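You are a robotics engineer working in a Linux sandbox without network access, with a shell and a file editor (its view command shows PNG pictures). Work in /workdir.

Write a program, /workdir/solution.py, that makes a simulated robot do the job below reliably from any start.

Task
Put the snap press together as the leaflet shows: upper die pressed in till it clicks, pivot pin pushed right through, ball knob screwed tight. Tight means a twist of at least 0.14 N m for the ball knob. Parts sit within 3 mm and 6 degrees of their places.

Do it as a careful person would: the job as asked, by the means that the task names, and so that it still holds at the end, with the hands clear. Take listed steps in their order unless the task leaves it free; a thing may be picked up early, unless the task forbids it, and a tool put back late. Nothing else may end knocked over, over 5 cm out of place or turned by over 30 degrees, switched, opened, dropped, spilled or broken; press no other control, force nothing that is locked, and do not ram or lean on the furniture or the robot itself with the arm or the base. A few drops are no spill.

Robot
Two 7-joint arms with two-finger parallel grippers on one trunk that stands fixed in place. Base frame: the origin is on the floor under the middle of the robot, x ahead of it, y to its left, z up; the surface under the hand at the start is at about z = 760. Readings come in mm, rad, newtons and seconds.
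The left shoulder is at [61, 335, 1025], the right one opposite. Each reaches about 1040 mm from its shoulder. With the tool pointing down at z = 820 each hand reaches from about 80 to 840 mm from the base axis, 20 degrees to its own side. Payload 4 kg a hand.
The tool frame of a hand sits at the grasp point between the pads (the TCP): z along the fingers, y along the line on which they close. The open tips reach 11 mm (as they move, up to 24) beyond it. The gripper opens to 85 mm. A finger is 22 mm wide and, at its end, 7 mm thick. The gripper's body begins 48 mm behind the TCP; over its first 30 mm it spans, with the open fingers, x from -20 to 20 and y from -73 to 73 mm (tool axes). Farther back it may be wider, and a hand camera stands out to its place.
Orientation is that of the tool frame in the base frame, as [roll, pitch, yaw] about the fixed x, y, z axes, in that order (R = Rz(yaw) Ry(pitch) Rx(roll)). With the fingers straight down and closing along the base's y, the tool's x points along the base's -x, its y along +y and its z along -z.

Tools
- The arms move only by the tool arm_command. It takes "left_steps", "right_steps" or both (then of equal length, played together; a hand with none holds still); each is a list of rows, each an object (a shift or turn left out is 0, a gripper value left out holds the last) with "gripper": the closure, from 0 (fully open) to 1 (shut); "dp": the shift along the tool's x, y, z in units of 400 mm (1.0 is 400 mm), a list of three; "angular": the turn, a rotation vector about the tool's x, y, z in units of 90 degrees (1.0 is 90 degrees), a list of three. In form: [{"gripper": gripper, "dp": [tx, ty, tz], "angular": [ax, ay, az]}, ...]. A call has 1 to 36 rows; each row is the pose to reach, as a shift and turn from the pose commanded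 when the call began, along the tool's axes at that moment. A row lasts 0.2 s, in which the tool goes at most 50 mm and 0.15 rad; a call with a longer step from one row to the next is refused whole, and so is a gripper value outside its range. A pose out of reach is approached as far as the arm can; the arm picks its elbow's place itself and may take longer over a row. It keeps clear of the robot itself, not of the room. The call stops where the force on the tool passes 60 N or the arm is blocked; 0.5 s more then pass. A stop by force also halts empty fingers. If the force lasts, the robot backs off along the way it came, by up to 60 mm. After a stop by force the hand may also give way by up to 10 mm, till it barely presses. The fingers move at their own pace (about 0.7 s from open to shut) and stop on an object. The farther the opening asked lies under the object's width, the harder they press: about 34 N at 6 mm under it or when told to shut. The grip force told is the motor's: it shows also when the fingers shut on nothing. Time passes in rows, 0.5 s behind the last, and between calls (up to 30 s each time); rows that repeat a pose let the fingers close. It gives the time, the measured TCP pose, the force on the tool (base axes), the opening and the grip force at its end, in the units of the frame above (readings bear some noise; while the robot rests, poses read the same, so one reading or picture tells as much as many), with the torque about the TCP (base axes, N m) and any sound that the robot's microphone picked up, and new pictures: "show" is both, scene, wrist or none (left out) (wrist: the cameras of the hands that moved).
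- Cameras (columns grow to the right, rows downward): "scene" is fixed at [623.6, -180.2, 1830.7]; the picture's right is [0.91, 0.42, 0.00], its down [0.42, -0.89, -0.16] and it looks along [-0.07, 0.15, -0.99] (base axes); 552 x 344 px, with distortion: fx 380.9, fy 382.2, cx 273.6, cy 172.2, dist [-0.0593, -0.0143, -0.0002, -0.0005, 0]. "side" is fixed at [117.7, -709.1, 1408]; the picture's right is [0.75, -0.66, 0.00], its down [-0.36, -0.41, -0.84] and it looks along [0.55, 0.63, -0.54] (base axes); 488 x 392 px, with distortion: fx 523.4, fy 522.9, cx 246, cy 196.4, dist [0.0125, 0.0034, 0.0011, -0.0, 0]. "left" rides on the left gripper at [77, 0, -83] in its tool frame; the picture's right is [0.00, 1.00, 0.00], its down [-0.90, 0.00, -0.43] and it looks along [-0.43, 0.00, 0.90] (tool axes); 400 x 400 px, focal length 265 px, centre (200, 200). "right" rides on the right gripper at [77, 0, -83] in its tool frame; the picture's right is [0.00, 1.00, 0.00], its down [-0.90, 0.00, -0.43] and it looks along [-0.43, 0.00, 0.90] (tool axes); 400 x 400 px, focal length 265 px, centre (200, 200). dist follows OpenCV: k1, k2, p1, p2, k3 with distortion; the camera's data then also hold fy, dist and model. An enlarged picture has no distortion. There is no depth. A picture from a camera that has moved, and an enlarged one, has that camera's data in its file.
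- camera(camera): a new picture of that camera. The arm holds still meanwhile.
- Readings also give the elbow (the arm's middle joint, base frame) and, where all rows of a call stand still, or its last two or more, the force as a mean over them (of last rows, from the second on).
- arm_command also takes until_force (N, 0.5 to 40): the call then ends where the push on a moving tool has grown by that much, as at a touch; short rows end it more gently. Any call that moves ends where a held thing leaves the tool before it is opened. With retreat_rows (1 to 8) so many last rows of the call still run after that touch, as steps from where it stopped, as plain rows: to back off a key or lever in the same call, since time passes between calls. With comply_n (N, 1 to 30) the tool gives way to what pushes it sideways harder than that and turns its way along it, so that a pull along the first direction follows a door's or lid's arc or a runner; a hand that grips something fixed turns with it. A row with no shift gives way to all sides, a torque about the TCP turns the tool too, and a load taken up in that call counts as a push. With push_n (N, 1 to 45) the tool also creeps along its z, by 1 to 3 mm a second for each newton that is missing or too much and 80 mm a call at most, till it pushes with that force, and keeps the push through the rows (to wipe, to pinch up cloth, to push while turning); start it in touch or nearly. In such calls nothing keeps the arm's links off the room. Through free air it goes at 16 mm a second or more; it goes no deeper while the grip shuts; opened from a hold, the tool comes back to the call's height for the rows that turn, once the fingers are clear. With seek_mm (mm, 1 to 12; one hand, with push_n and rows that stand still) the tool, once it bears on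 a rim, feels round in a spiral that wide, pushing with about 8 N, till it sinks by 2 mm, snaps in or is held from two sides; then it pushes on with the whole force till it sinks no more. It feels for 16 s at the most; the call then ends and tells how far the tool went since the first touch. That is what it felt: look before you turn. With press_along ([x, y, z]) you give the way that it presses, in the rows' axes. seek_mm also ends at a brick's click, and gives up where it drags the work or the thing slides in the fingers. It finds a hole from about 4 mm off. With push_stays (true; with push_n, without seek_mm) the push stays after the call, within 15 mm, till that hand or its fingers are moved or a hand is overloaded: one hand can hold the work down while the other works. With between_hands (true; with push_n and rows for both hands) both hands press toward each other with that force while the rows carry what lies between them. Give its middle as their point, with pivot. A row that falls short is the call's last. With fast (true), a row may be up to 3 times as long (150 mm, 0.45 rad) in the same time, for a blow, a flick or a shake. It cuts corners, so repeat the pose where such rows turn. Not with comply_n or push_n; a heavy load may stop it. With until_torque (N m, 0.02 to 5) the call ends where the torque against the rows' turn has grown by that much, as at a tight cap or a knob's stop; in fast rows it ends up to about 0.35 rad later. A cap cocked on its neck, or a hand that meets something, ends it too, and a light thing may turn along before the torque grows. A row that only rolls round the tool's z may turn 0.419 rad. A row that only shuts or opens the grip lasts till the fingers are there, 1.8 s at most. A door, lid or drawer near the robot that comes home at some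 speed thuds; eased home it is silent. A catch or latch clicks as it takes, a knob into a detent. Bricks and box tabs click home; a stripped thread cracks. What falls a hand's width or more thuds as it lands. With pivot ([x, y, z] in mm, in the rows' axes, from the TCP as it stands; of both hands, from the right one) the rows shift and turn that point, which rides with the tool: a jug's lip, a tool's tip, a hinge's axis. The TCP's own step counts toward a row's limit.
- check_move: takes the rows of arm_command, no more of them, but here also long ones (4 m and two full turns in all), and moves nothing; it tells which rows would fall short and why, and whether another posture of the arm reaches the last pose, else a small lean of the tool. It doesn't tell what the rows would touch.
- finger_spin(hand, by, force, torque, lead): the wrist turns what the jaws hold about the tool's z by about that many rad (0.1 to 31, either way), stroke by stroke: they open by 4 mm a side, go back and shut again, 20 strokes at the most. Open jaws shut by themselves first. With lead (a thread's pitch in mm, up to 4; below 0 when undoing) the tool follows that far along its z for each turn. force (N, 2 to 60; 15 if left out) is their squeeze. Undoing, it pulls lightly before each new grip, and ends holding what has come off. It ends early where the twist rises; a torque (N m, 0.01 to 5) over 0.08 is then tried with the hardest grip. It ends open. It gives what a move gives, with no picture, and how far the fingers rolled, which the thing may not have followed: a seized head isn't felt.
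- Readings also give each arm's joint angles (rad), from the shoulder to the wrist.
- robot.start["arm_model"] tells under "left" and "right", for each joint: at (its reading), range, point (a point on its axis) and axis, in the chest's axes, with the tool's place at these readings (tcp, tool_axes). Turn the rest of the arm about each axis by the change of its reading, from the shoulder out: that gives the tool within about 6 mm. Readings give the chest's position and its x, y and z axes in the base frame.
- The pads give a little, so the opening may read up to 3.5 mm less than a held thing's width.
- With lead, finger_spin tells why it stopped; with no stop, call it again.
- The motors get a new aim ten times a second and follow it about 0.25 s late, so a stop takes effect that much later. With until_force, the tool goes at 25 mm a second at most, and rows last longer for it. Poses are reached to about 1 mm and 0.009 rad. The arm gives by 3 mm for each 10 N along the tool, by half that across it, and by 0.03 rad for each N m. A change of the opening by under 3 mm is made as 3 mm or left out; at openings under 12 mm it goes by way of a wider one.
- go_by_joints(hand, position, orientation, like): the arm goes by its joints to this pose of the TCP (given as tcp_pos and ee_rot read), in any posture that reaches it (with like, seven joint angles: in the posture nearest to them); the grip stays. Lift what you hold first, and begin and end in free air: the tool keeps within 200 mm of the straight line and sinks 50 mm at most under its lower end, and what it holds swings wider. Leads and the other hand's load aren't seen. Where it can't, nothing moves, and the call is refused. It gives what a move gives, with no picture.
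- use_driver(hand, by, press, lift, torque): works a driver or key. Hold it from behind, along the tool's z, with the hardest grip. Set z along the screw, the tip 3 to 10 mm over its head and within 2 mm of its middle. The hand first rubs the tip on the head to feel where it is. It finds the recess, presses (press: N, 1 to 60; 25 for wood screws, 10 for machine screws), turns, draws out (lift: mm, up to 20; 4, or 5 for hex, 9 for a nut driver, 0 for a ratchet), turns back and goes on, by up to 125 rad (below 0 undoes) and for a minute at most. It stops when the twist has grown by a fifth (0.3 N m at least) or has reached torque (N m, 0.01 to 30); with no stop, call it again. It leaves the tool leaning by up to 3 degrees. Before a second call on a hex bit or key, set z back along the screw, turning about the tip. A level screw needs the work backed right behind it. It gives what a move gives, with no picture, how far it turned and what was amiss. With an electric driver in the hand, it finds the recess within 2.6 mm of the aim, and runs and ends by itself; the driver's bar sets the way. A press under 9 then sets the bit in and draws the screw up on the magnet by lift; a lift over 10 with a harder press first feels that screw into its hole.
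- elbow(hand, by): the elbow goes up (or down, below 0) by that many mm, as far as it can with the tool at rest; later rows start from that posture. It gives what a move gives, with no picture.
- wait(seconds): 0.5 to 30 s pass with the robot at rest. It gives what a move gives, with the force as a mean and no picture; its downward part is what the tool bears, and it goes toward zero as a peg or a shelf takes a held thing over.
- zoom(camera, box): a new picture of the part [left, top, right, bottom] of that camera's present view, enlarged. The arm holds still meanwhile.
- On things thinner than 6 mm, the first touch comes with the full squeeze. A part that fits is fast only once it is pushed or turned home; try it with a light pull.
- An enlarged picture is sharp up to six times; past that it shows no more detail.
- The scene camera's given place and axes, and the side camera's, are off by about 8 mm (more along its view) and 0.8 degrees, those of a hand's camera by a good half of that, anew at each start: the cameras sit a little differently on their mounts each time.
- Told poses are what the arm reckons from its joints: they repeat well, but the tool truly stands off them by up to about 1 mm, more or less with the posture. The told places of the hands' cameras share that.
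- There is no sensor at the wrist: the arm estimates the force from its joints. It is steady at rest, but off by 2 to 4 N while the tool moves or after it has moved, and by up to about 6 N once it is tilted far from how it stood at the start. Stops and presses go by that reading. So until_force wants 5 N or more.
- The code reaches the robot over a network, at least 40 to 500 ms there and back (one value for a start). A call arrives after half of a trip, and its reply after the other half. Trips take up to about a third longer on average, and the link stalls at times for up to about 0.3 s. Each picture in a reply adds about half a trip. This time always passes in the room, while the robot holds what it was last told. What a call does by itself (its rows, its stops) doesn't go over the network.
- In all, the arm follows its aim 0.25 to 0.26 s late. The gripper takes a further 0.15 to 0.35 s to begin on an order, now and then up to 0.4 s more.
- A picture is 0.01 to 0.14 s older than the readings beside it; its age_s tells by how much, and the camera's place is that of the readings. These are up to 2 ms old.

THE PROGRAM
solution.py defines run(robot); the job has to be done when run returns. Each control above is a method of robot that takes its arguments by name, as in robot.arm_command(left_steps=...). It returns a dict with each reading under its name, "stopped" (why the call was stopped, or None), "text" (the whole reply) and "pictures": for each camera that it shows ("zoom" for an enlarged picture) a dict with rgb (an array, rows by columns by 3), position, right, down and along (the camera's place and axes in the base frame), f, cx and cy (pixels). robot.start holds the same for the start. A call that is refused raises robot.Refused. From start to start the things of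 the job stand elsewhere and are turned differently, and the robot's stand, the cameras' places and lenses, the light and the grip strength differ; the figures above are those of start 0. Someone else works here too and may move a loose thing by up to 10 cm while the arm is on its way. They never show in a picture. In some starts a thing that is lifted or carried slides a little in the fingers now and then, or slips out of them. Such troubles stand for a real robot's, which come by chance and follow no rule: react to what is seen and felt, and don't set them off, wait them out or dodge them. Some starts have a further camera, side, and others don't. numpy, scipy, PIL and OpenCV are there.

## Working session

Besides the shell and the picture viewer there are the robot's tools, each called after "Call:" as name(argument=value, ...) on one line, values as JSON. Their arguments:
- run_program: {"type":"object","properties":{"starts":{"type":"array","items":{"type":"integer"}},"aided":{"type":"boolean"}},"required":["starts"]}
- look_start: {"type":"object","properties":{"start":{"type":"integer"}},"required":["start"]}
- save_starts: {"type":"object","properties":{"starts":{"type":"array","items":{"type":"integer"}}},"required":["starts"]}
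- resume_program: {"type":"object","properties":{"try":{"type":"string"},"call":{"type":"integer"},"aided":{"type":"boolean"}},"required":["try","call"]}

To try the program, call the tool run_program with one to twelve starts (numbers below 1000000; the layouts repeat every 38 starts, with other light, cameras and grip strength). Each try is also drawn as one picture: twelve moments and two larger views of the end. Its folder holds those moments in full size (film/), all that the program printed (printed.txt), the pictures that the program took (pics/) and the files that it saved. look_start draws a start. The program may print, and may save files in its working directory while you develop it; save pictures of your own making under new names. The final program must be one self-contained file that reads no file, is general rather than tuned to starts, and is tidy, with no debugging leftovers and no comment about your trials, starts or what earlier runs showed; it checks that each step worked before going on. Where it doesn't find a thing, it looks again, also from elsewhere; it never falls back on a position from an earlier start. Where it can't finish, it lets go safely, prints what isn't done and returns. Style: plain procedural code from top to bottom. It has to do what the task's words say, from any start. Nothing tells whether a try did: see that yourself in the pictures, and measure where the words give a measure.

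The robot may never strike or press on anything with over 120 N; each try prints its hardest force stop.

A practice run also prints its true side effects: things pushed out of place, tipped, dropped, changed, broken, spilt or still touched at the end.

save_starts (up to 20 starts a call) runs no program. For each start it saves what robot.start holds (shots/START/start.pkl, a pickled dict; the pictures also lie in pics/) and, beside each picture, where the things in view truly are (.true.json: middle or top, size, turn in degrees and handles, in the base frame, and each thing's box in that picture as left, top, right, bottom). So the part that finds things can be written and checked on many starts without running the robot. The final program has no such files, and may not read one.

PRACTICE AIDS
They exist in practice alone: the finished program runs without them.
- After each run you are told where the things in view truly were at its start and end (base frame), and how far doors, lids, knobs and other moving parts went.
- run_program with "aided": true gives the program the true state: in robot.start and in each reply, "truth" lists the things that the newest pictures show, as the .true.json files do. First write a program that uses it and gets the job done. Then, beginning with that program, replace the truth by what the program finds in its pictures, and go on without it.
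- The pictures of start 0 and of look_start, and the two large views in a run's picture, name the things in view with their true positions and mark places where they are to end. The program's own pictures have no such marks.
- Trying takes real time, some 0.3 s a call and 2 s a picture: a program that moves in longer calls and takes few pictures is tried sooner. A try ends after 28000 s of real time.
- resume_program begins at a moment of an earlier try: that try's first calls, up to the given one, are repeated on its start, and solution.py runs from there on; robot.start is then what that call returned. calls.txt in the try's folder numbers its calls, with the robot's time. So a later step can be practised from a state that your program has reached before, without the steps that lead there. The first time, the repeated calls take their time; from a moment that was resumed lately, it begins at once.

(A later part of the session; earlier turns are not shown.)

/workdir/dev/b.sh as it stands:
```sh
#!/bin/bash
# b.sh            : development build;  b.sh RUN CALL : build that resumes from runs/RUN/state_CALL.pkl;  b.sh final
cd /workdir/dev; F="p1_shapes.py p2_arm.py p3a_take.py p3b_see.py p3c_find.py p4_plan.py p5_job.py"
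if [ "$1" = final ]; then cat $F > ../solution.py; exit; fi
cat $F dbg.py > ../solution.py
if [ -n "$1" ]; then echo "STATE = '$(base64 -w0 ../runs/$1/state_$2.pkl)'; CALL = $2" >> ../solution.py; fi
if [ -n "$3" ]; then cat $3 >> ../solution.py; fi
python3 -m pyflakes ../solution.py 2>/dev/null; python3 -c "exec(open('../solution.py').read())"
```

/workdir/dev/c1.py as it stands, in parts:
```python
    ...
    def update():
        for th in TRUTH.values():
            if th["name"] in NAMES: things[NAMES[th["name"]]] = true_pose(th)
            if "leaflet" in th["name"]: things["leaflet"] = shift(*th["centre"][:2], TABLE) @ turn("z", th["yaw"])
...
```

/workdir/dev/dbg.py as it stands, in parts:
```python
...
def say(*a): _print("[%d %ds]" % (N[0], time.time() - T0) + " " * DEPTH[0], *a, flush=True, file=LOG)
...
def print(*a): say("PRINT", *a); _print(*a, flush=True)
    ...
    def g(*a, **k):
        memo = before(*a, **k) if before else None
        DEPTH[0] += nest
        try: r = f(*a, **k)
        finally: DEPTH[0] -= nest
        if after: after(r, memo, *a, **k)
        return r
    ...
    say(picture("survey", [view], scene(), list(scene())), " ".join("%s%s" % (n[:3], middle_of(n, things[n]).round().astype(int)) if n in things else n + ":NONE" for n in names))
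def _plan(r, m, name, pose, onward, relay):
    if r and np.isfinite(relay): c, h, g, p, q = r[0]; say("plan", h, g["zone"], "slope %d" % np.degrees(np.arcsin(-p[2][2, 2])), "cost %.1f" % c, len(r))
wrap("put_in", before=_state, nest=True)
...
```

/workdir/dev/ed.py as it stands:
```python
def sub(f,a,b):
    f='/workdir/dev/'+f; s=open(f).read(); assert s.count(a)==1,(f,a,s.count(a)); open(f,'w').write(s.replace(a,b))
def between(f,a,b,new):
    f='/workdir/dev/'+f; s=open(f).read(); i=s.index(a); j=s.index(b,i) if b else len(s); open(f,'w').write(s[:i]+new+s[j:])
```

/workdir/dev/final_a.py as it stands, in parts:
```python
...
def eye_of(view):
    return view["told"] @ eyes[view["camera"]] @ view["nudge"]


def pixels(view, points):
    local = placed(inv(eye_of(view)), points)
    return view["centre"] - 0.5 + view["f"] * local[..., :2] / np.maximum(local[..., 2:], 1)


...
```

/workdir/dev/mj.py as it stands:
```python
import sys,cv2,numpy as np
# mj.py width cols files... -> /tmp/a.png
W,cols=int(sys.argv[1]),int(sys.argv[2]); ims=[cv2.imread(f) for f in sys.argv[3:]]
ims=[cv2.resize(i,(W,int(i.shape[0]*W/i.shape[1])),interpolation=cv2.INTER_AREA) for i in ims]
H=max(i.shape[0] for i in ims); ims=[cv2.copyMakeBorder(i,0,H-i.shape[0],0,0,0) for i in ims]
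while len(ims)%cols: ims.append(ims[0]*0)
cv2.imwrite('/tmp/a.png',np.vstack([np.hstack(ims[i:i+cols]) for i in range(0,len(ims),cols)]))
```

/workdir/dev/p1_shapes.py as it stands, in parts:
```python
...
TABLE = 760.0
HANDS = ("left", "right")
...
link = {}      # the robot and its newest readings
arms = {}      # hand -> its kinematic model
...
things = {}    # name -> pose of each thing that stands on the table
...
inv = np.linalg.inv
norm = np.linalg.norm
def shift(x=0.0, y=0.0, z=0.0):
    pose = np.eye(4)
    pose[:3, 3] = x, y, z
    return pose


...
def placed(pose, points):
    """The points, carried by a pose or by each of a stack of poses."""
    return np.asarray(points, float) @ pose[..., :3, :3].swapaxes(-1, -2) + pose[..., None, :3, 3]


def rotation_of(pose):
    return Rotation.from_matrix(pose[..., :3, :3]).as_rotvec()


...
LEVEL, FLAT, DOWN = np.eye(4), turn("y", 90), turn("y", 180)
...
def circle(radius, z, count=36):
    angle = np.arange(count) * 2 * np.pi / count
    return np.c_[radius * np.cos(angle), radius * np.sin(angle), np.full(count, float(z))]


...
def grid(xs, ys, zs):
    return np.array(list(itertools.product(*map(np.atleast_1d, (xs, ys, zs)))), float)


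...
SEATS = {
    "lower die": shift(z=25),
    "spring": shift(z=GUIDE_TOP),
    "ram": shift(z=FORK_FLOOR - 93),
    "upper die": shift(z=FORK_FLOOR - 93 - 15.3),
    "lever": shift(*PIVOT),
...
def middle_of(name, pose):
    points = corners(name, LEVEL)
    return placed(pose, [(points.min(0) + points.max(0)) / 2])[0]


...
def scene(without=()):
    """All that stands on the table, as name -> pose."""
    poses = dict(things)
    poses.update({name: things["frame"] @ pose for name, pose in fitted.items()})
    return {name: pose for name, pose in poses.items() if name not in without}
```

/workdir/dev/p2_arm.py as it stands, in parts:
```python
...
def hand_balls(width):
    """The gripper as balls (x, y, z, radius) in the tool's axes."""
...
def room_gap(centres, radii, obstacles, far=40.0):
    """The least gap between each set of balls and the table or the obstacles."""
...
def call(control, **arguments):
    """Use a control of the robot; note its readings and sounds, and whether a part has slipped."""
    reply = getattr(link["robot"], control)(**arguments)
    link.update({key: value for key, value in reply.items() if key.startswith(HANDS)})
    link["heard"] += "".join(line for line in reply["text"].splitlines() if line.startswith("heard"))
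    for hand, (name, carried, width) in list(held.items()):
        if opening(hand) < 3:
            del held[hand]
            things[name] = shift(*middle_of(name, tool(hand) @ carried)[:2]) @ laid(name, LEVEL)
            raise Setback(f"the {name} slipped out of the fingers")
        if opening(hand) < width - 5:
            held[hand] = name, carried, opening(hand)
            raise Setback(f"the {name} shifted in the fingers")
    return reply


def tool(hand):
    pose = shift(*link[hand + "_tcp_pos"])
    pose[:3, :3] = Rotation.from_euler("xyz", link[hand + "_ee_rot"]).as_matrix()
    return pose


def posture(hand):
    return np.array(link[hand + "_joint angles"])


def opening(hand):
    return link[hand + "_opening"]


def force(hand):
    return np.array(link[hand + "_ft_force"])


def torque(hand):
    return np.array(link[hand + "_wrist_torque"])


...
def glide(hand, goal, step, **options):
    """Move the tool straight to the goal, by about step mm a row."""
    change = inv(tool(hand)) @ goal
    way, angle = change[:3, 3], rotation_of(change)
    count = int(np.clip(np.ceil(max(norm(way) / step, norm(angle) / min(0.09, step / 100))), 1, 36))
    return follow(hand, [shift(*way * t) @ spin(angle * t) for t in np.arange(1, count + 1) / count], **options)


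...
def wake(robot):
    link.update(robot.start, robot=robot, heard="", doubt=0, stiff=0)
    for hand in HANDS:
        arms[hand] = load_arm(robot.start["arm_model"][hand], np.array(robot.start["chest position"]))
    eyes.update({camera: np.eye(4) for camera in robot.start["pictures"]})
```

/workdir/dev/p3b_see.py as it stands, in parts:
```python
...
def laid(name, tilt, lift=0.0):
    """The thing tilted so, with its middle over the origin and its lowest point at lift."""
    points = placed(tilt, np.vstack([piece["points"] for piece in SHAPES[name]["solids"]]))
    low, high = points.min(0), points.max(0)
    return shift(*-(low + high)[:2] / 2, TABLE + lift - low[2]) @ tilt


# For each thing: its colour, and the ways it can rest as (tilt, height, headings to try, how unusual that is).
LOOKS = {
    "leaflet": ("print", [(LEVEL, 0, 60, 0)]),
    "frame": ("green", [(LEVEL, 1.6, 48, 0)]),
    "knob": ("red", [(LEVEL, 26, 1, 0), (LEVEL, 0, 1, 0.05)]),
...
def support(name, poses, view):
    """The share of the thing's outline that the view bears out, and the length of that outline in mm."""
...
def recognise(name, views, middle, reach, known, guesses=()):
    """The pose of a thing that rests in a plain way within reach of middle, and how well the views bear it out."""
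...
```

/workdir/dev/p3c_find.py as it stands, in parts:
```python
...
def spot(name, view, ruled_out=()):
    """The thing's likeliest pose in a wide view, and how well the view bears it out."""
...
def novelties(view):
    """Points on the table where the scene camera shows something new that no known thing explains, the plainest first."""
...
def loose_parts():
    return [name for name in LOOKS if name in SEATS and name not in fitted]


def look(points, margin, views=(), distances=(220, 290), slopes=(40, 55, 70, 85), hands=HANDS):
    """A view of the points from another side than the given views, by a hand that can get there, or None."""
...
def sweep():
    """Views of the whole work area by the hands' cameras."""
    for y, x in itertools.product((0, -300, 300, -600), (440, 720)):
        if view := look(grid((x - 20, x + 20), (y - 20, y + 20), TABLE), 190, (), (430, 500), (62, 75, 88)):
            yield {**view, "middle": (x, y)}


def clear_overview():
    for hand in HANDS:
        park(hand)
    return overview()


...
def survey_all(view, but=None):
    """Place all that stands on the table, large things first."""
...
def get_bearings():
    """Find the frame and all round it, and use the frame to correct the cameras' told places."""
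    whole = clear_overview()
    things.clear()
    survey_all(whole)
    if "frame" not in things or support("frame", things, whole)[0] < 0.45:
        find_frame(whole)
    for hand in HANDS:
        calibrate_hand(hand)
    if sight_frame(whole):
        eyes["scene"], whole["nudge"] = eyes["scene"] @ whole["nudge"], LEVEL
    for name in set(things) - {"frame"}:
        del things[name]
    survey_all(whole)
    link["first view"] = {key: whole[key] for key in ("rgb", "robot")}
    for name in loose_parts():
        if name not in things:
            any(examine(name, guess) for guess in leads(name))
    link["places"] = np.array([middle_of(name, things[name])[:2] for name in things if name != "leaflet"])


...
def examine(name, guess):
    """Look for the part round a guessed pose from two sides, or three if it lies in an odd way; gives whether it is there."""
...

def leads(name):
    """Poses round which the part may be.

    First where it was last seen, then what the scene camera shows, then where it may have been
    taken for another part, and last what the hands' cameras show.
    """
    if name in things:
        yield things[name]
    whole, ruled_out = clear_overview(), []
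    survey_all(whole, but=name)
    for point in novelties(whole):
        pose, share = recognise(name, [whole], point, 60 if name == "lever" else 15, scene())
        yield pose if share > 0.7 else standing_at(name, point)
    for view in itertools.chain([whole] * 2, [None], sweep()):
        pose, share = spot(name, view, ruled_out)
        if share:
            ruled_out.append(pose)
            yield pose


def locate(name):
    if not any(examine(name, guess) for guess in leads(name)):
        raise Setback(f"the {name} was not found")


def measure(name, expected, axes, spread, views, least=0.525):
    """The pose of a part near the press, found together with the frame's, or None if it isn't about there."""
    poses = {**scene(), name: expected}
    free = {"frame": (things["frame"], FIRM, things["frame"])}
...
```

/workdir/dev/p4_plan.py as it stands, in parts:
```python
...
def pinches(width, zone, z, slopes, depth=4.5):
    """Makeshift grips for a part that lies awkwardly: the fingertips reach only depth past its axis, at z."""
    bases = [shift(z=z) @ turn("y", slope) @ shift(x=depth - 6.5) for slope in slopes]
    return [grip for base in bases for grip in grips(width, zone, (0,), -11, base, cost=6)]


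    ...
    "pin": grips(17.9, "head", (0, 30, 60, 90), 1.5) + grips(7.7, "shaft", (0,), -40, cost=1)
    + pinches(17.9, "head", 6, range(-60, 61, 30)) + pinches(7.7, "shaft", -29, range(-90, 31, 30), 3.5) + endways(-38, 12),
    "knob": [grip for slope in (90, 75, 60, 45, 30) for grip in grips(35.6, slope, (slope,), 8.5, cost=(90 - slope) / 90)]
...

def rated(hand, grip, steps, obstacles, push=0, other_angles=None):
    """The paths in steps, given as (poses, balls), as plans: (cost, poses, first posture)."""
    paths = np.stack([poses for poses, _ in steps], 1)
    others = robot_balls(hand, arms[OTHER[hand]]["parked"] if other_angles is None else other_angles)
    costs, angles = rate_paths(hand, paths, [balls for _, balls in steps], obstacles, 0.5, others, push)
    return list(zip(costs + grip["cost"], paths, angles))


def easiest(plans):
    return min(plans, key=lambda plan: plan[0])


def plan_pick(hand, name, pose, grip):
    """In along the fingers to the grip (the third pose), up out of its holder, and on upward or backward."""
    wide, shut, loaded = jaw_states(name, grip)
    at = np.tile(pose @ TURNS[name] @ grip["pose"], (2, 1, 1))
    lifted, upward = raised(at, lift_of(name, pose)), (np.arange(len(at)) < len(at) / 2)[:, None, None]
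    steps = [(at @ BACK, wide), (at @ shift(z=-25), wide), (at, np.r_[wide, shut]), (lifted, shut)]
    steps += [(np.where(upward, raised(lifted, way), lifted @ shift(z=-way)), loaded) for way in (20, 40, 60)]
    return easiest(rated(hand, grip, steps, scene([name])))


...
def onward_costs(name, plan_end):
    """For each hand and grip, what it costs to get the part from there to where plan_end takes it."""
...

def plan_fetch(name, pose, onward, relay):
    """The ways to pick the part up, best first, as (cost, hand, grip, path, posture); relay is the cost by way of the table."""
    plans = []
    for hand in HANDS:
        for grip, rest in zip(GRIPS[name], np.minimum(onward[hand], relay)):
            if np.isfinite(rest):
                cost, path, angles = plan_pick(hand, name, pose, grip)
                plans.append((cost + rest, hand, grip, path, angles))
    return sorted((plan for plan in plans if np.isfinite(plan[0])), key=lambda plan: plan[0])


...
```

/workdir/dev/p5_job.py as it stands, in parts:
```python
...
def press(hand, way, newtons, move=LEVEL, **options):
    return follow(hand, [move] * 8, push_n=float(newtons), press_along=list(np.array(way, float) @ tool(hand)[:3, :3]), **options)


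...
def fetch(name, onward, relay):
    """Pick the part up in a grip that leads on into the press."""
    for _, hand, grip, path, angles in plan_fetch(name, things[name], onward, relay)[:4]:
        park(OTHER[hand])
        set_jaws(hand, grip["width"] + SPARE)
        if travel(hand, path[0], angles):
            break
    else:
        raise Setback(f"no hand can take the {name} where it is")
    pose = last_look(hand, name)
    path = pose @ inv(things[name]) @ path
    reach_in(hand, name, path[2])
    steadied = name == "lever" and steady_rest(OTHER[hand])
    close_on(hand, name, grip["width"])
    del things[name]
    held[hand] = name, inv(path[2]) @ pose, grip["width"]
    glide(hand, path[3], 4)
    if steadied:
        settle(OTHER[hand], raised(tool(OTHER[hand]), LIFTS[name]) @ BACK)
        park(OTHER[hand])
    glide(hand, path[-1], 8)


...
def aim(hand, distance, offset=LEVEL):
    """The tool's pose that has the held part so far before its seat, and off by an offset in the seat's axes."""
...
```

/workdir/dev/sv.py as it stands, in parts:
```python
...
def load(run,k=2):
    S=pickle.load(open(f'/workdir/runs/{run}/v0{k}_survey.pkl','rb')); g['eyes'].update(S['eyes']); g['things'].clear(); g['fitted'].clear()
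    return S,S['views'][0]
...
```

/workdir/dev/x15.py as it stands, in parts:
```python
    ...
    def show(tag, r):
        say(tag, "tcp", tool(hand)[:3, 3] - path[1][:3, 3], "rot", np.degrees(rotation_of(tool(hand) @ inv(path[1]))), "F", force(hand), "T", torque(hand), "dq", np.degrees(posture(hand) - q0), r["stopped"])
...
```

```bash
cd /workdir/runs; grep -B8 -A3 "fell short" 057_start37/log.txt | cut -c1-200; grep -v " carry " 057_start28/log.txt | grep -B14 -A12 "no longer" | cut -c1-200; grep -h "plan_rest" 057_*/log.txt | cut -c1-100 | awk '{$1="";$2="";print}' | paste - - 
```

```text
[194 450s]    carry go l lower die [ 663. -156.] h45 tilt 0 t396.8 o23.5 
[195 453s]    carry go l lower die [ 663. -156.] h45 tilt 0 t400.3 o23.5 
[197 456s]    carry go l lower die [ 663. -156.] h45 tilt 0 t402.3 o23.5 
[198 458s]    carry go l lower die [ 663. -156.] h45 tilt 0 t404.7 o23.5 
[199 460s]    carry go l lower die [ 663. -156.] h45 tilt 0 t406.4 o23.5 
[200 462s]    carry go l lower die [ 663. -156.] h45 tilt 0 t408.1 o23.5 
[201 463s]  v10_m_lowerdie moved [ 0.45 -0.44 -0.47] [-0.3 -0.4 -1.2] sup [1.  1.  0.9] [0.96 0.98 0.97] frame moved [-0.7  0.3] 
[207 471s]  ease l went 1.4 short 6.19 F [-1.98  2.64 -4.7 ]
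[207 471s] PRINT lower die: the left arm fell short
[207 471s] ===== recover
[208 475s]  put_down left
[208 502s]  plan_rest 1.5 [664.  88. 776.] z [-0. -0.  1.]
[68 215s]  v07_r_upperdie [409.1 231.4 772.2] z[ 0. -0.  1.] sup 0.93 
[68 215s]  examine lower die [490. 216. 775.] True
[68 219s]  plan left body slope 27 cost 1.0 19
[79 236s]  last_look left lower die [-0.12  1.29 -0.19]
[83 240s]  grip left lower die 32.0 -> 23.9 [ 3.1  1.1 -2.7]
[91 252s] PRINT lower die: practice: lay the lower die down
[91 252s] ===== recover
[92 256s]  put_down left
[92 307s]  plan_rest 1.2 [530.  31. 776.] z [0. 0. 1.]
[109 348s]  v08_survey fra[633  48 872] lea[746 323 892] kno[555 202 804] lev[ 637 -233  776] ram[508 278 812] spr[463 157 776] pin[787 -22 767] upp[407 230 772] rac[531 240 773] res[ 637 -248  768] l
[119 364s] ===== lower die
[125 373s]  v09_r_lowerdie [530.2  30.7 775.2] z[-0.  0.  1.] sup 0.96 
[125 373s]  examine lower die [530.  31. 775.] True
[125 377s]  plan right body slope 28 cost 0.9 20
[134 391s] PRINT lower die: the lower die is no longer where it was
[134 391s] ===== recover
[145 401s]  v10_survey fra[636  49 872] lea[746 323 892] kno[555 202 804] lev[ 637 -233  776] ram[508 278 812] spr[463 157 776] pin[787 -22 767] upp[407 230 772] rac[531 240 773] res[ 637 -248  768] l
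[160 422s] ===== lower die
[170 436s]  v11_r_lowerdie [488.2  70.5 770.8] z[-0.72  0.69 -0.02] sup 0.94 
[170 436s]  v12_r_spring [464.7 156.8 776. ] z[ 0. -0.  1.] sup 0.94 
[170 436s]  examine lower die [530.  31. 775.] True
[170 439s]  plan right body slope 61 cost 2.4 29
[182 459s]  last_look right lower die [-1.78  0.59  0.34]
[187 463s]  grip right lower die 32.8 -> 23.7 [ 0.1 -0.5 -0.7]
[213 513s]  v13_m_lowerdie moved [ 1.07 -0.96 -0.23] [-0.6 -1.2  1. ] sup [0.9 1.  1. ] [0.92 0.94 0.98] frame moved [1.1 0.8] 
[241 551s]  v14_m_lowerdie moved [-0.5   0.16 -0.61] [-0.8  0.2 -0. ] sup [1. 1.] [0.98 0.97] frame moved [-0.7  0.1] 
[241 551s]  check lower die -0.76 d[ 0.24  0.06 -0.76] tilt[0.2 0.8] yaw -0.1 
  plan_rest 1.3 [494. 24. 776.] z [0. 0. 1.]	  plan_rest 1.1 [534. 180. 776.] z [-0. -0. 1.]
  plan_rest 1.6 [535. 134. 807.] z [0. 0. 1.]	  plan_rest 1.2 [530. 31. 776.] z [0. 0. 1.]
  plan_rest 1.0 [496. 163. 777.] z [-0. -0. 1.]	  plan_rest 1.8 [510. 122. 807.] z [-0. -0. 1.]
  plan_rest 4.2 [574. -74. 772.] z [-0.78 0.63 0. ]	  plan_rest 2.7 [458. 142. 777.] z [-0. -0. 1.]
  plan_rest 2.6 [488. 177. 772.] z [-0.22 -0.96 0.14]	  plan_rest 4.4 [509. 140. 767.] z [-0.53 -0.84 0.14]
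  plan_rest 1.3 [461. 179. 779.] z [0. 0. 1.]	  plan_rest 1.3 [652. 45. 776.] z [0. 0. 1.]
  plan_rest 1.5 [664. 88. 776.] z [-0. -0. 1.]	  plan_rest 1.2 [636. 57. 776.] z [0. 0. 1.]
  plan_rest 1.7 [ 545. -114. 807.] z [-0. -0. 1.]	  plan_rest 6.2 [ 564. -165. 775.] z [-1. -0.07 0. ]
  plan_rest 3.2 [561. 26. 777.] z [-0. -0. 1.]	  plan_rest 3.8 [609. 45. 767.] z [0.85 0.51 0.14]
  plan_rest 1.5 [594. 81. 779.] z [ 0. -0. 1.]	  plan_rest 1.3 [532. -91. 776.] z [-0. 0. 1.]
  plan_rest 1.3 [623. 89. 777.] z [-0. -0. 1.]	  plan_rest 0.8 [647. 84. 807.] z [0. 0. 1.]
  plan_rest 4.3 [590. -56. 775.] z [-0.99 0.14 0. ]	  plan_rest 3.4 [556. 44. 769.] z [-0.69 0.72 0. ]
  plan_rest 7.9 [581. 35. 769.] z [-0.19 -0.98 0. ]	  plan_rest 8.8 [562. 25. 767.] z [-0.46 -0.88 0.14]
  plan_rest 1.8 [629. 101. 779.] z [-0. 0. 1.]	
```

```bash
cd /workdir/dev; python3 mj.py 1400 1 ../runs/057_start58/v58_r_pin.jpg; python3 - <<'E'
import pickle
D=pickle.load(open('../runs/057_start58/v58_r_pin.pkl','rb'))
for k,v in D['things'].items(): print(k,v[:3,3].round(),v[:3,0].round(2))
E
ls ../runs/057_start58/state*
```

```text
frame [ 692. -100.  760.] [0.1  0.99 0.  ]
leaflet [963.  55. 760.] [-0.31 -0.95 -0.  ]
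knob [741. 112. 786.] [1. 0. 0.]
rack [753. 155. 760.] [-0.27 -0.96  0.  ]
rest [ 473. -223.  760.] [-0.3  -0.96  0.  ]
cradle [ 581. -150.  760.] [1.   0.02 0.  ]
pin [ 598. -112.  769.] [ 0.14 -0.04 -0.99]
../runs/057_start58/state_1009.pkl
../runs/057_start58/state_1031.pkl
../runs/057_start58/state_1059.pkl
../runs/057_start58/state_1092.pkl
../runs/057_start58/state_1120.pkl
../runs/057_start58/state_1132.pkl
../runs/057_start58/state_1157.pkl
../runs/057_start58/state_1166.pkl
../runs/057_start58/state_1200.pkl
../runs/057_start58/state_1213.pkl
../runs/057_start58/state_1243.pkl
../runs/057_start58/state_125.pkl
../runs/057_start58/state_1252.pkl
../runs/057_start58/state_1279.pkl
../runs/057_start58/state_1316.pkl
../runs/057_start58/state_1346.pkl
../runs/057_start58/state_1423.pkl
../runs/057_start58/state_1477.pkl
../runs/057_start58/state_154.pkl
../runs/057_start58/state_1580.pkl
../runs/057_start58/state_1624.pkl
../runs/057_start58/state_1668.pkl
../runs/057_start58/state_175.pkl
../runs/057_start58/state_1752.pkl
../runs/057_start58/state_1969.pkl
../runs/057_start58/state_255.pkl
../runs/057_start58/state_296.pkl
../runs/057_start58/state_339.pkl
../runs/057_start58/state_426.pkl
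../runs/057_start58/state_464.pkl
../runs/057_start58/state_504.pkl
../runs/057_start58/state_585.pkl
../runs/057_start58/state_644.pkl
../runs/057_start58/state_65.pkl
../runs/057_start58/state_651.pkl
../runs/057_start58/state_678.pkl
../runs/057_start58/state_779.pkl
../runs/057_start58/state_863.pkl
../runs/057_start58/state_921.pkl
../runs/057_start58/state_95.pkl
```

View /tmp/a.png

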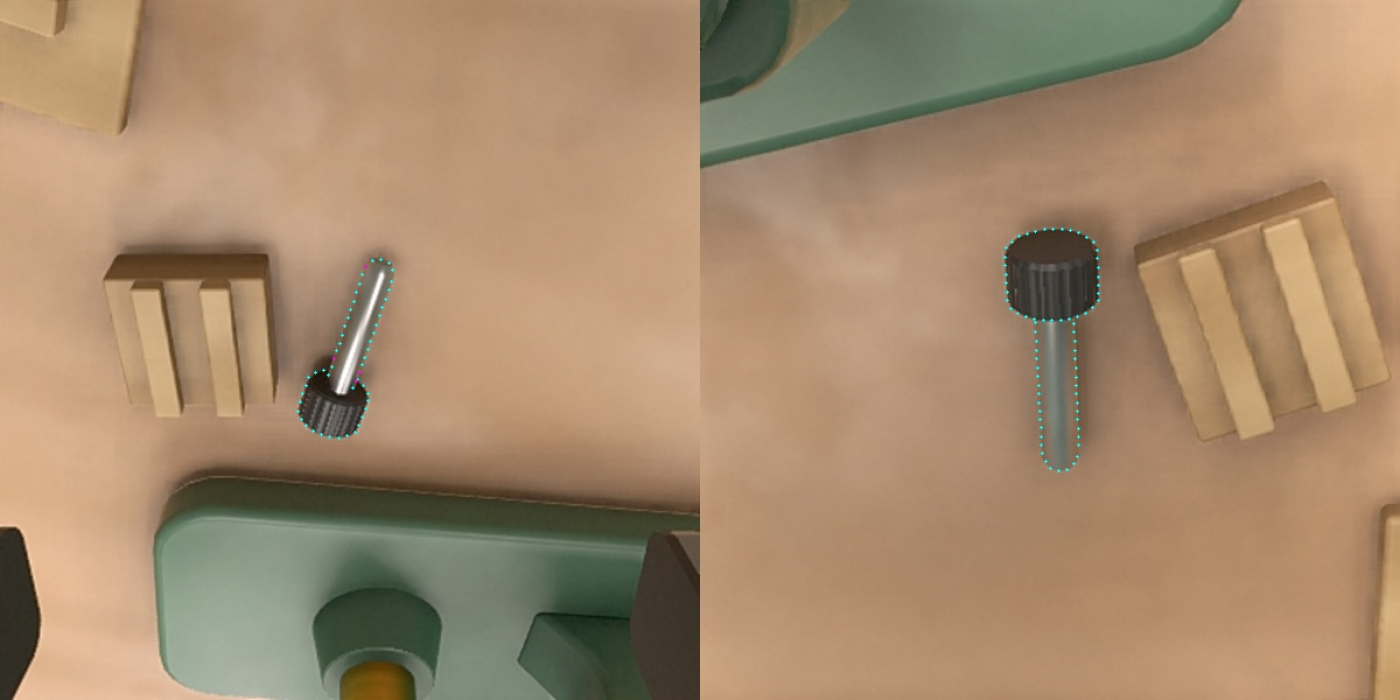

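```bash
cd /workdir/dev; python3 - <<'E'
from ed import *
between("p3c_find.py","def leads(name):","def locate(",'''def leads(name):
    """Poses round which the part may be.

    First where it was last seen, then what the scene camera shows, then where it may have been
    taken for another part, and last what the hands' cameras show.
    """
    def sightings(views):
        for view in views:
            pose, share = spot(name, view, ruled_out)
            if share:
                ruled_out.append(pose)
                yield pose

    if name in things:
        yield things[name]
    whole, ruled_out = clear_overview(), []
    survey_all(whole, but=name)
    for point in novelties(whole):
        pose, share = recognise(name, [whole], point, 60 if name == "lever" else 15, scene())
        yield pose if share > 0.7 else standing(name, point)
    yield from sightings([whole] * 2)
    for other, pose in list(things.items()):
        if other in SEATS and support(other, scene(), whole)[0] < 0.8 and not examine(other, pose):
            yield standing(name, middle_of(other, pose))
    yield from sightings(sweep())


''')
sub("p3b_see.py",'''    return shift(*-(low + high)[:2] / 2, TABLE + lift - low[2]) @ tilt
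''','''    return shift(*-(low + high)[:2] / 2, TABLE + lift - low[2]) @ tilt


def standing(name, point):
    """The thing upright on the table, under or over this point."""
    return shift(*point[:2]) @ laid(name, LEVEL)
''')
sub("p2_arm.py","shift(*middle_of(name, tool(hand) @ carried)[:2]) @ laid(name, LEVEL)","standing(name, middle_of(name, tool(hand) @ carried))")
sub("p3c_find.py",'''    for name in loose_parts():
        if name not in things:''','''    for name in loose_parts() * 2:
        if name not in things:''')
sub("p4_plan.py",'pinches(7.7, "shaft", -29, range(-90, 31, 30), 3.5)','pinches(7.7, "shaft", -29, (-90, -60, -30, -8, 8, 30), 3.5)')
sub("p4_plan.py","def rated(hand, grip, steps, obstacles, push=0, other_angles=None):","def rated(hand, grip, steps, obstacles, push=0, other_angles=None, least=0.5):")
sub("p4_plan.py","obstacles, 0.5, others, push)","obstacles, least, others, push)")
sub("p4_plan.py","def plan_pick(hand, name, pose, grip):","def plan_pick(hand, name, pose, grip, least):")
sub("p4_plan.py",'''    return easiest(rated(hand, grip, steps, scene([name])))
''','''    return easiest(rated(hand, grip, steps, scene([name]), least=least))
''')
sub("p4_plan.py",'''def plan_fetch(name, pose, onward, relay):
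    """The ways to pick the part up, best first, as (cost, hand, grip, path, posture); relay is the cost by way of the table."""
''','''def plan_fetch(name, pose, onward, relay, least=0.5):
    """The ways to pick the part up, best first, as (cost, hand, grip, path, posture).

    relay is the cost by way of the table, and least the gap that the fingers must keep to other things.
    """
''')
sub("p4_plan.py","plan_pick(hand, name, pose, grip)\n","plan_pick(hand, name, pose, grip, least)\n")
sub("p5_job.py",'''    """Pick the part up in a grip that leads on into the press."""
    for _, hand, grip, path, angles in plan_fetch(name, things[name], onward, relay)[:4]:
''','''    """Pick the part up in a grip that leads on into the press; only if there is no other may the fingers brush something."""
    choices = (plan for least in (0.5, -0.5, -1.5) for plan in plan_fetch(name, things[name], onward, relay, least)[:3])
    for _, hand, grip, path, angles in choices:
''')
sub("dbg.py","def _plan(r, m, name, pose, onward, relay):","def _plan(r, m, name, pose, onward, relay, least=0.5):")
sub("dbg.py",'"cost %.1f" % c, len(r))','"cost %.1f" % c, len(r), least)')
E
cat > t58.py <<'E'
import glob,pickle,sys
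for f in "p1_shapes.py p2_arm.py p3a_take.py p3b_see.py p3c_find.py p4_plan.py p5_job.py".split(): exec(open(f).read())
np.set_printoptions(precision=2,suppress=True)
S=pickle.load(open("../runs/057_start58/state_1166.pkl","rb"))
for k in ("things","fitted","held","eyes","arms"): globals()[k].update(S[k])
link.update(doubt=0,places=S["places"],left_opening=85,right_opening=85)
for h in HANDS: link[h+"_joint angles"]=arms[h]["parked"]
on=onward_costs("pin",plan_seat)
for least in (0.5,-0.5,-1.5):
    print(least,[(round(c,1),h,g["zone"],round(np.degrees(np.arcsin(-p[2][2,2])))) for c,h,g,p,q in plan_fetch("pin",things["pin"],on,20,least)[:4]])
E
python3 t58.py
python3 - <<'E'
import pickle,base64
D=pickle.load(open('/workdir/runs/057_start37/v10_m_lowerdie.pkl','rb'))
import glob; print(sorted(glob.glob('/workdir/runs/057_start37/state_*.pkl'),key=len)[:1], D['tools']['left'].round(2), D['held'])
E
ls ../runs/057_start37/state_207.pkl; cat > x22.py <<'E'
def _run(robot):
    wake(robot)
    goal = aim("left", 20)
    say(posture("left"), arms["left"]["range"].T, link["left_elbow"], (goal - tool("left"))[:3, 3], np.degrees(rotation_of(inv(tool("left")) @ goal)))
    for _ in range(5):
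        r = glide("left", goal, 10)
        say(posture("left"), link["left_elbow"], (goal - tool("left"))[:3, 3], np.degrees(rotation_of(inv(tool("left")) @ goal)), force("left"), r["text"][:300].replace("\n", " | "))
E
./b.sh 057_start37 207 x22.py
```

```text
0.5 [(np.float64(22.9), 'left', 'shaft', 90), (np.float64(27.4), 'right', 'shaft', 90)]
-0.5 [(np.float64(22.5), 'left', 'shaft', 90), (np.float64(27.1), 'right', 'shaft', 90)]
-1.5 [(np.float64(22.2), 'left', 'shaft', 90), (np.float64(22.6), 'left', 'shaft', 74), (np.float64(22.6), 'left', 'shaft', 74), (np.float64(23.0), 'left', 'shaft', 90)]
['/workdir/runs/057_start37/state_65.pkl'] [[ 4.700e-01 -0.000e+00  8.800e-01  6.480e+02]
 [-0.000e+00 -1.000e+00  0.000e+00 -1.560e+02]
 [ 8.800e-01 -0.000e+00 -4.700e-01  8.428e+02]
 [ 0.000e+00  0.000e+00  0.000e+00  1.000e+00]] {'left': ('lower die', array([[ 1.13575450e-01, -4.55526251e-01,  8.82947593e-01,
        -2.58385684e+01],
       [-9.70295726e-01, -2.41921896e-01,  1.23860002e-16,
        -1.13686838e-13],
       [ 2.13604355e-01, -8.56720276e-01, -4.69471563e-01,
         3.08781726e+01],
       [ 0.00000000e+00,  0.00000000e+00,  0.00000000e+00,
         1.00000000e+00]]), 23.8)}
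../runs/057_start37/state_207.pkl
```

Call:
resume_program(try="057_start37", call=201)

```text
start 37: the program ran to its end; ended at 414 s after 6 calls; force stops 0; side effects: press lower is still touched; press frame is still touched; picture: runs/058_start37/film.png
truly, at the start (base frame, mm): 
truly, at the end (base frame, mm):
```

```bash
cd /workdir/runs; cut -c1-620 058_start37/log.txt
```

```text
[208 267s] [ 0.85  1.11 -0.28  1.33  1.8   1.01 -2.26] [[-3.05 -2.2  -3.05  0.03 -3.05 -2.04 -3.05]
 [ 3.05  2.2   3.05  2.53  3.05  2.04  3.05]] [313.0, 51.9, 1215.1] [ 1.55 -0.18 -0.72] [0.49 0.2  0.92]
[209 267s] [ 0.85  1.12 -0.28  1.32  1.81  1.01 -2.25] [314.1, 49.9, 1209.9] [-1.85 -1.28  5.18] [ 0.36  0.06 -0.06] [-9.8 -5.7 -6.3] time_s: 410.4 | left_tcp_pos: [651.4, -155.0, 836.7] | left_ee_rot: [-3.1, -1.086, -0.044] | left_ft_force: [-9.8, -5.7, -6.3] | left_wrist_torque: [0.09, -0.68, 0.58] | left_opening: 23.5 | left_finger_force: 30.9 | left_joint angles: [0.848, 1.121, -0.276, 1.321, 1.806, 1.011, -2.251] | left_elbow: [314.1, 49.9, 
[210 268s] [ 0.85  1.12 -0.28  1.31  1.79  1.01 -2.24] [313.9, 50.1, 1209.0] [-1.95 -1.38  5.08] [-0.13  0.31  0.28] [ -5.9  -5.1 -12.2] time_s: 411.2 | left_tcp_pos: [651.5, -154.9, 836.8] | left_ee_rot: [-3.103, -1.082, -0.031] | left_ft_force: [-5.9, -5.1, -12.2] | left_wrist_torque: [-0.17, -0.75, 0.27] | left_opening: 23.5 | left_finger_force: 31.2 | left_joint angles: [0.848, 1.122, -0.278, 1.312, 1.792, 1.014, -2.243] | left_elbow: [313.9, 50
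[211 269s] [ 0.85  1.11 -0.28  1.33  1.8   1.01 -2.25] [313.0, 51.0, 1213.2] [ 0.35 -1.18  3.48] [ 0.51  0.4  -0.16] [ -3.4  -5.3 -16.6] time_s: 412.0 | left_tcp_pos: [649.2, -155.1, 838.4] | left_ee_rot: [-3.1, -1.08, -0.047] | left_ft_force: [-3.4, -5.3, -16.6] | left_wrist_torque: [-0.23, -0.88, 0.29] | left_opening: 23.5 | left_finger_force: 30.6 | left_joint angles: [0.848, 1.112, -0.278, 1.328, 1.799, 1.009, -2.248] | left_elbow: [313.0, 51.0,
[212 270s] [ 0.86  1.1  -0.28  1.31  1.77  1.03 -2.21] [310.1, 50.0, 1215.9] [ 1.35  1.22 -8.32] [-0.51  0.   -0.09] [-6.2 -0.3 -8.9] time_s: 412.9 | left_tcp_pos: [648.2, -157.5, 850.2] | left_ee_rot: [-3.084, -1.087, -0.045] | left_ft_force: [-6.2, -0.3, -8.9] | left_wrist_torque: [-0.12, -0.62, 0.02] | left_opening: 23.5 | left_finger_force: 31.3 | left_joint angles: [0.857, 1.103, -0.283, 1.307, 1.768, 1.028, -2.21] | left_elbow: [310.1, 50.0
[213 271s] [ 0.86  1.11 -0.28  1.31  1.78  1.03 -2.23] [310.0, 49.0, 1214.0] [ 1.05  2.72 -6.52] [-0.02 -0.52 -0.17] [-10.3  -2.   -0.8] time_s: 413.7 | left_tcp_pos: [648.5, -159.0, 848.4] | left_ee_rot: [-3.089, -1.096, -0.049] | left_ft_force: [-10.3, -2.0, -0.8] | left_wrist_torque: [0.07, -0.69, 0.16] | left_opening: 23.5 | left_finger_force: 30.8 | left_joint angles: [0.86, 1.108, -0.276, 1.311, 1.785, 1.026, -2.227] | left_elbow: [310.0, 49.0
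```

```bash
cd /workdir/dev; cat > t37.py <<'E'
import glob,pickle,sys
for f in "p1_shapes.py p2_arm.py p3a_take.py p3b_see.py p3c_find.py p4_plan.py p5_job.py".split(): exec(open(f).read())
np.set_printoptions(precision=1,suppress=True)
D=pickle.load(open("../runs/057_start37/v10_m_lowerdie.pkl","rb")); F=D["things"]["frame"]; T=D["tools"]["left"]
B=hand_balls(23.5); C=placed(T,B[:,:3])
g=room_gap(C[:,None],B[:,3:4],{"frame":F})
for k in np.argsort(g)[:8]: print("%.1f"%g[k],B[k],placed(inv(F),C[k:k+1])[0])
print((inv(F)@T).round(2))
E
python3 t37.py; python3 mj.py 1800 1 ../runs/057_start37/v10_m_lowerdie.jpg; grep -n '"frame": shape' -A14 p1_shapes.py
```

```text
5.2 [  7.  -34.8 -22.3   7.5] [42.9 20.7 99.2]
7.7 [  7.  -26.8 -22.3   7.5] [35.3 23.2 99.2]
8.3 [  0.  -42.5 -41.5  14. ] [ 56.6  37.6 102. ]
10.2 [  7.  -18.8 -22.3   7.5] [27.7 25.7 99.2]
13.7 [ 11.5 -18.8 -38.3   8. ] [ 31.4  37.2 110.6]
14.1 [  7.   18.8 -22.3   7.5] [-7.9 37.3 99.1]
14.9 [  7.5 -15.2  -9.8   3.5] [20.9 16.1 93.8]
16.0 [ 7.5 15.2 -9.8  3.5] [-8.1 25.5 93.7]
[[-0.1 -0.9 -0.3  4.8]
 [-0.4  0.3 -0.8 15.8]
 [ 0.9 -0.  -0.5 82.5]
 [ 0.   0.   0.   1. ]]
148:    "frame": shape(
149-        [slab(oblong(-52.5, 112.8, -27.6, 27.6, 0), 22.3, 1.6, 19.2, 3.4),
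150-         lathe((21.8, 19.2), (17.9, ANVIL)),
151-         slab(oblong(-12.6, 12.6, -12.6, 12.6, 0), 8.3, 112.2, GUIDE_TOP, 1.5),
152-         lathe((20.75, GUIDE_TOP), (20.75, 155), (20.25, 155.5)),
153-         *[on_edge(slab(core, 3, -15.8, 15.8, 3)) for core in COLUMN_CORES],
154-         on_edge(slab(CHEEK_CORE, 3.6, 7, CHEEK, 0.5)),
155-         on_edge(slab(CHEEK_CORE, 3.6, -CHEEK, -7, 0.5)),
156-         grid((106, 111.2), (-7, 7), (FORK_FLOOR, 210.7))],
157-        [(circle(4.7, ANVIL), UP), (circle(17.6, ANVIL), UP), (circle(17.9, 155.5), UP),
158-         (oblong(-8.4, 8.4, -8.4, 8.4, GUIDE_TOP), UP),
159-         (on_edge(circle(4.4, CHEEK)) + PIVOT, (0, 1, 0)), (on_edge(circle(4.4, -CHEEK)) + PIVOT, (0, -1, 0))]),
160-    "lower die": shape([lathe((11.5, 14.3), (11.9, 14.7), (11.9, 30.6), (11.5, 31)), lathe((4, 0), (4.7, 0.8), (4.7, 14.3))],
161-                       [(circle(11.5, 31), UP)]),
162-    "spring": shape([lathe((14.3, 0), (15.6, 1.3), (15.6, 30.7), (14.3, 32))]),
```

View /tmp/a.png

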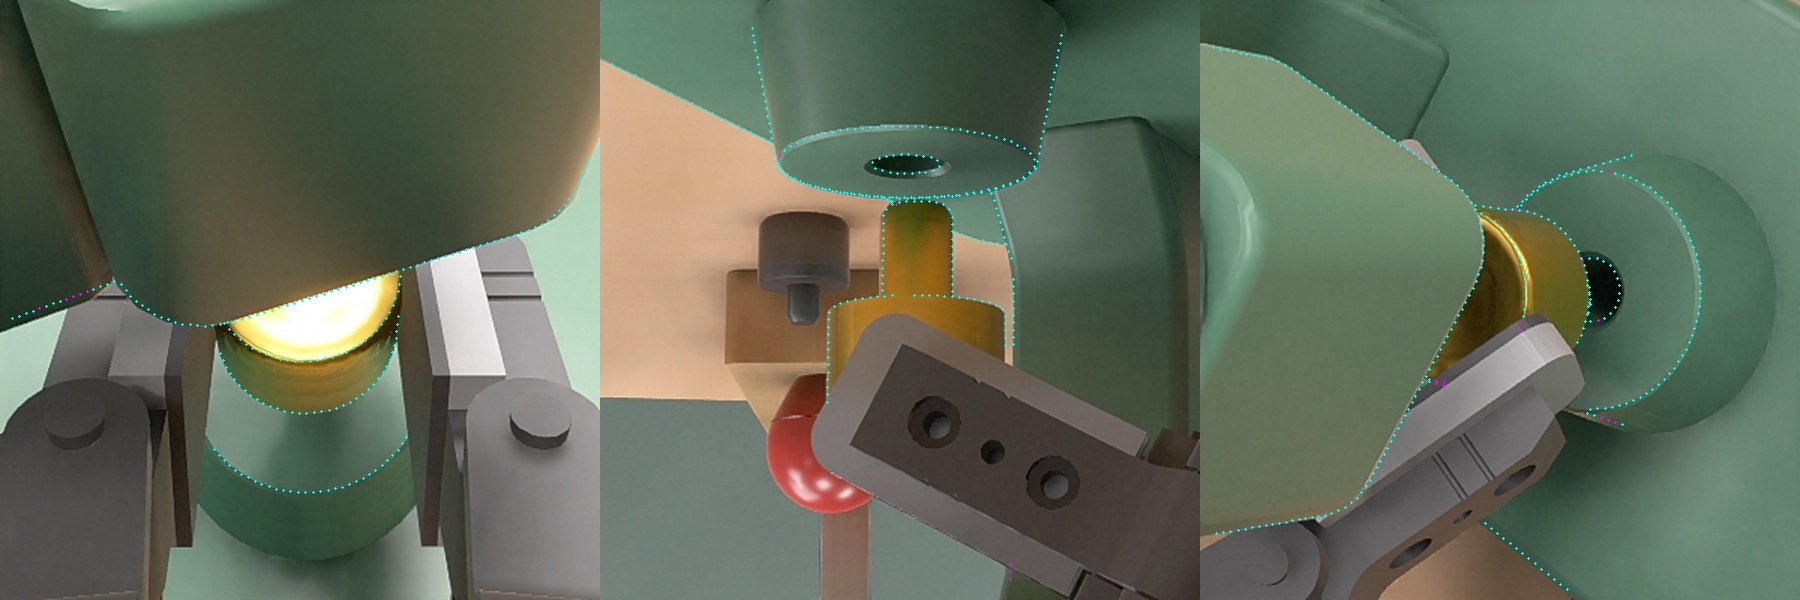

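```bash
cd /workdir/dev; sed -n '183,193p' ../runs/057_start37/calls.txt | tr '\n' ';' | cut -c1-500; cat > x22.py <<'E'
def _run(robot):
    wake(robot)
    say("rest", force("left"), torque("left"))
    goal = aim("left", 20)
    for _ in range(2): glide("left", goal, 10)
    call("wait", seconds=1)
    say("pressing", force("left"), torque("left"), (inv(things["frame"]) @ tool("left"))[:3, 3])
    P = placed(things["frame"], grid((10, 100), (10, 60), (85, 200)))
    views = []
    for k in range(4):
        v = look(P, 15, views, (200, 260), (5, 20, 40, 60, 85), ["right"])
        if v:
            views.append(v); im = np.ascontiguousarray(v["rgb"]); im = cv2.resize(im, None, fx=2, fy=2, interpolation=cv2.INTER_CUBIC); raw = im.copy()
            B = hand_balls(opening("left")); C = placed(tool("left"), B[:, :3]); S = pixels(v, C) * 2
            for c, s, r in zip(C, S, B[:, 3]): cv2.circle(im, (int(s[0]), int(s[1])), int(2 * r * v["f"] / norm(c - eye_of(v)[:3, 3])), (255, 255, 0), 1)
            cv2.imwrite("c%d.png" % k, np.hstack([raw, im])[..., ::-1]); say(k, placed(inv(things["frame"]), eye_of(v)[None, :3, 3]))
E
./b.sh 057_start37 207 x22.py
```

```text
183 378.0 s go_by_joints;184 380.0 s go_by_joints;185 382.8 s go_by_joints;186 384.0 s go_by_joints;187 385.8 s arm_command;188 386.7 s arm_command;189 387.5 s arm_command;190 388.4 s arm_command;191 390.7 s go_by_joints;192 392.9 s go_by_joints;193 393.0 s zoom;
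```

Call:
resume_program(try="057_start37", call=201)

```text
start 37: the program ran to its end; ended at 451 s after 20 calls; force stops 0; side effects: press lower is still touched; press frame is still touched; picture: runs/059_start37/film.png
truly, at the start (base frame, mm): 
truly, at the end (base frame, mm):
```

```bash
cd /workdir/runs/059_start37; cut -c1-200 log.txt; cd ../../dev; python3 - <<'E'
import cv2,numpy as np,glob
I=[cv2.resize(cv2.imread(f),(1000,500),interpolation=cv2.INTER_AREA) for f in sorted(glob.glob('../runs/059_start37/c?.png'))]
cv2.imwrite('/tmp/a.png',np.vstack([np.hstack(I[:2]),np.hstack(I[2:4])]))
E
```

```text
[208 1s] rest [-14.2  -3.1  -0.8] [ 0.26 -0.81  0.4 ]
[211 5s] pressing [ -6.3  -4.6 -11.9] [-0.2  -0.8   0.31] [ 4.89 12.43 76.51]
[212 10s]   carry go l lower die [ 666. -154.] h39 tilt 0 t416.5 o23.5 
[213 13s]   carry go l lower die [ 666. -154.] h39 tilt 0 t419.1 o23.5 
[214 17s]   carry go l lower die [ 666. -154.] h39 tilt 0 t421.8 o23.5 
[215 20s]   carry go l lower die [ 666. -154.] h39 tilt 0 t424.4 o23.5 
[216 21s] 0 [[131.07 136.46 361.26]]
[217 25s]   carry go l lower die [ 666. -154.] h40 tilt 0 t427.8 o23.5 
[218 29s]   carry go l lower die [ 666. -154.] h40 tilt 0 t430.6 o23.5 
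[219 30s] 1 [[-50.8  -29.8  362.84]]
[219 32s] travel failed right
[220 35s]   carry go l lower die [ 666. -154.] h40 tilt 0 t434.0 o23.5 
[221 37s]   carry go l lower die [ 666. -154.] h40 tilt 0 t435.6 o23.5 
[222 40s]   carry go l lower die [ 666. -154.] h40 tilt 0 t437.9 o23.5 
[223 41s] 2 [[244.11  77.82 304.72]]
[224 47s]   carry go l lower die [ 666. -154.] h40 tilt 0 t442.7 o23.5 
[225 52s]   carry go l lower die [ 666. -154.] h40 tilt 0 t447.0 o23.5 
[226 57s]   carry go l lower die [ 666. -154.] h40 tilt 0 t451.1 o23.5 
[227 58s] 3 [[-76.84 178.18 304.81]]
```

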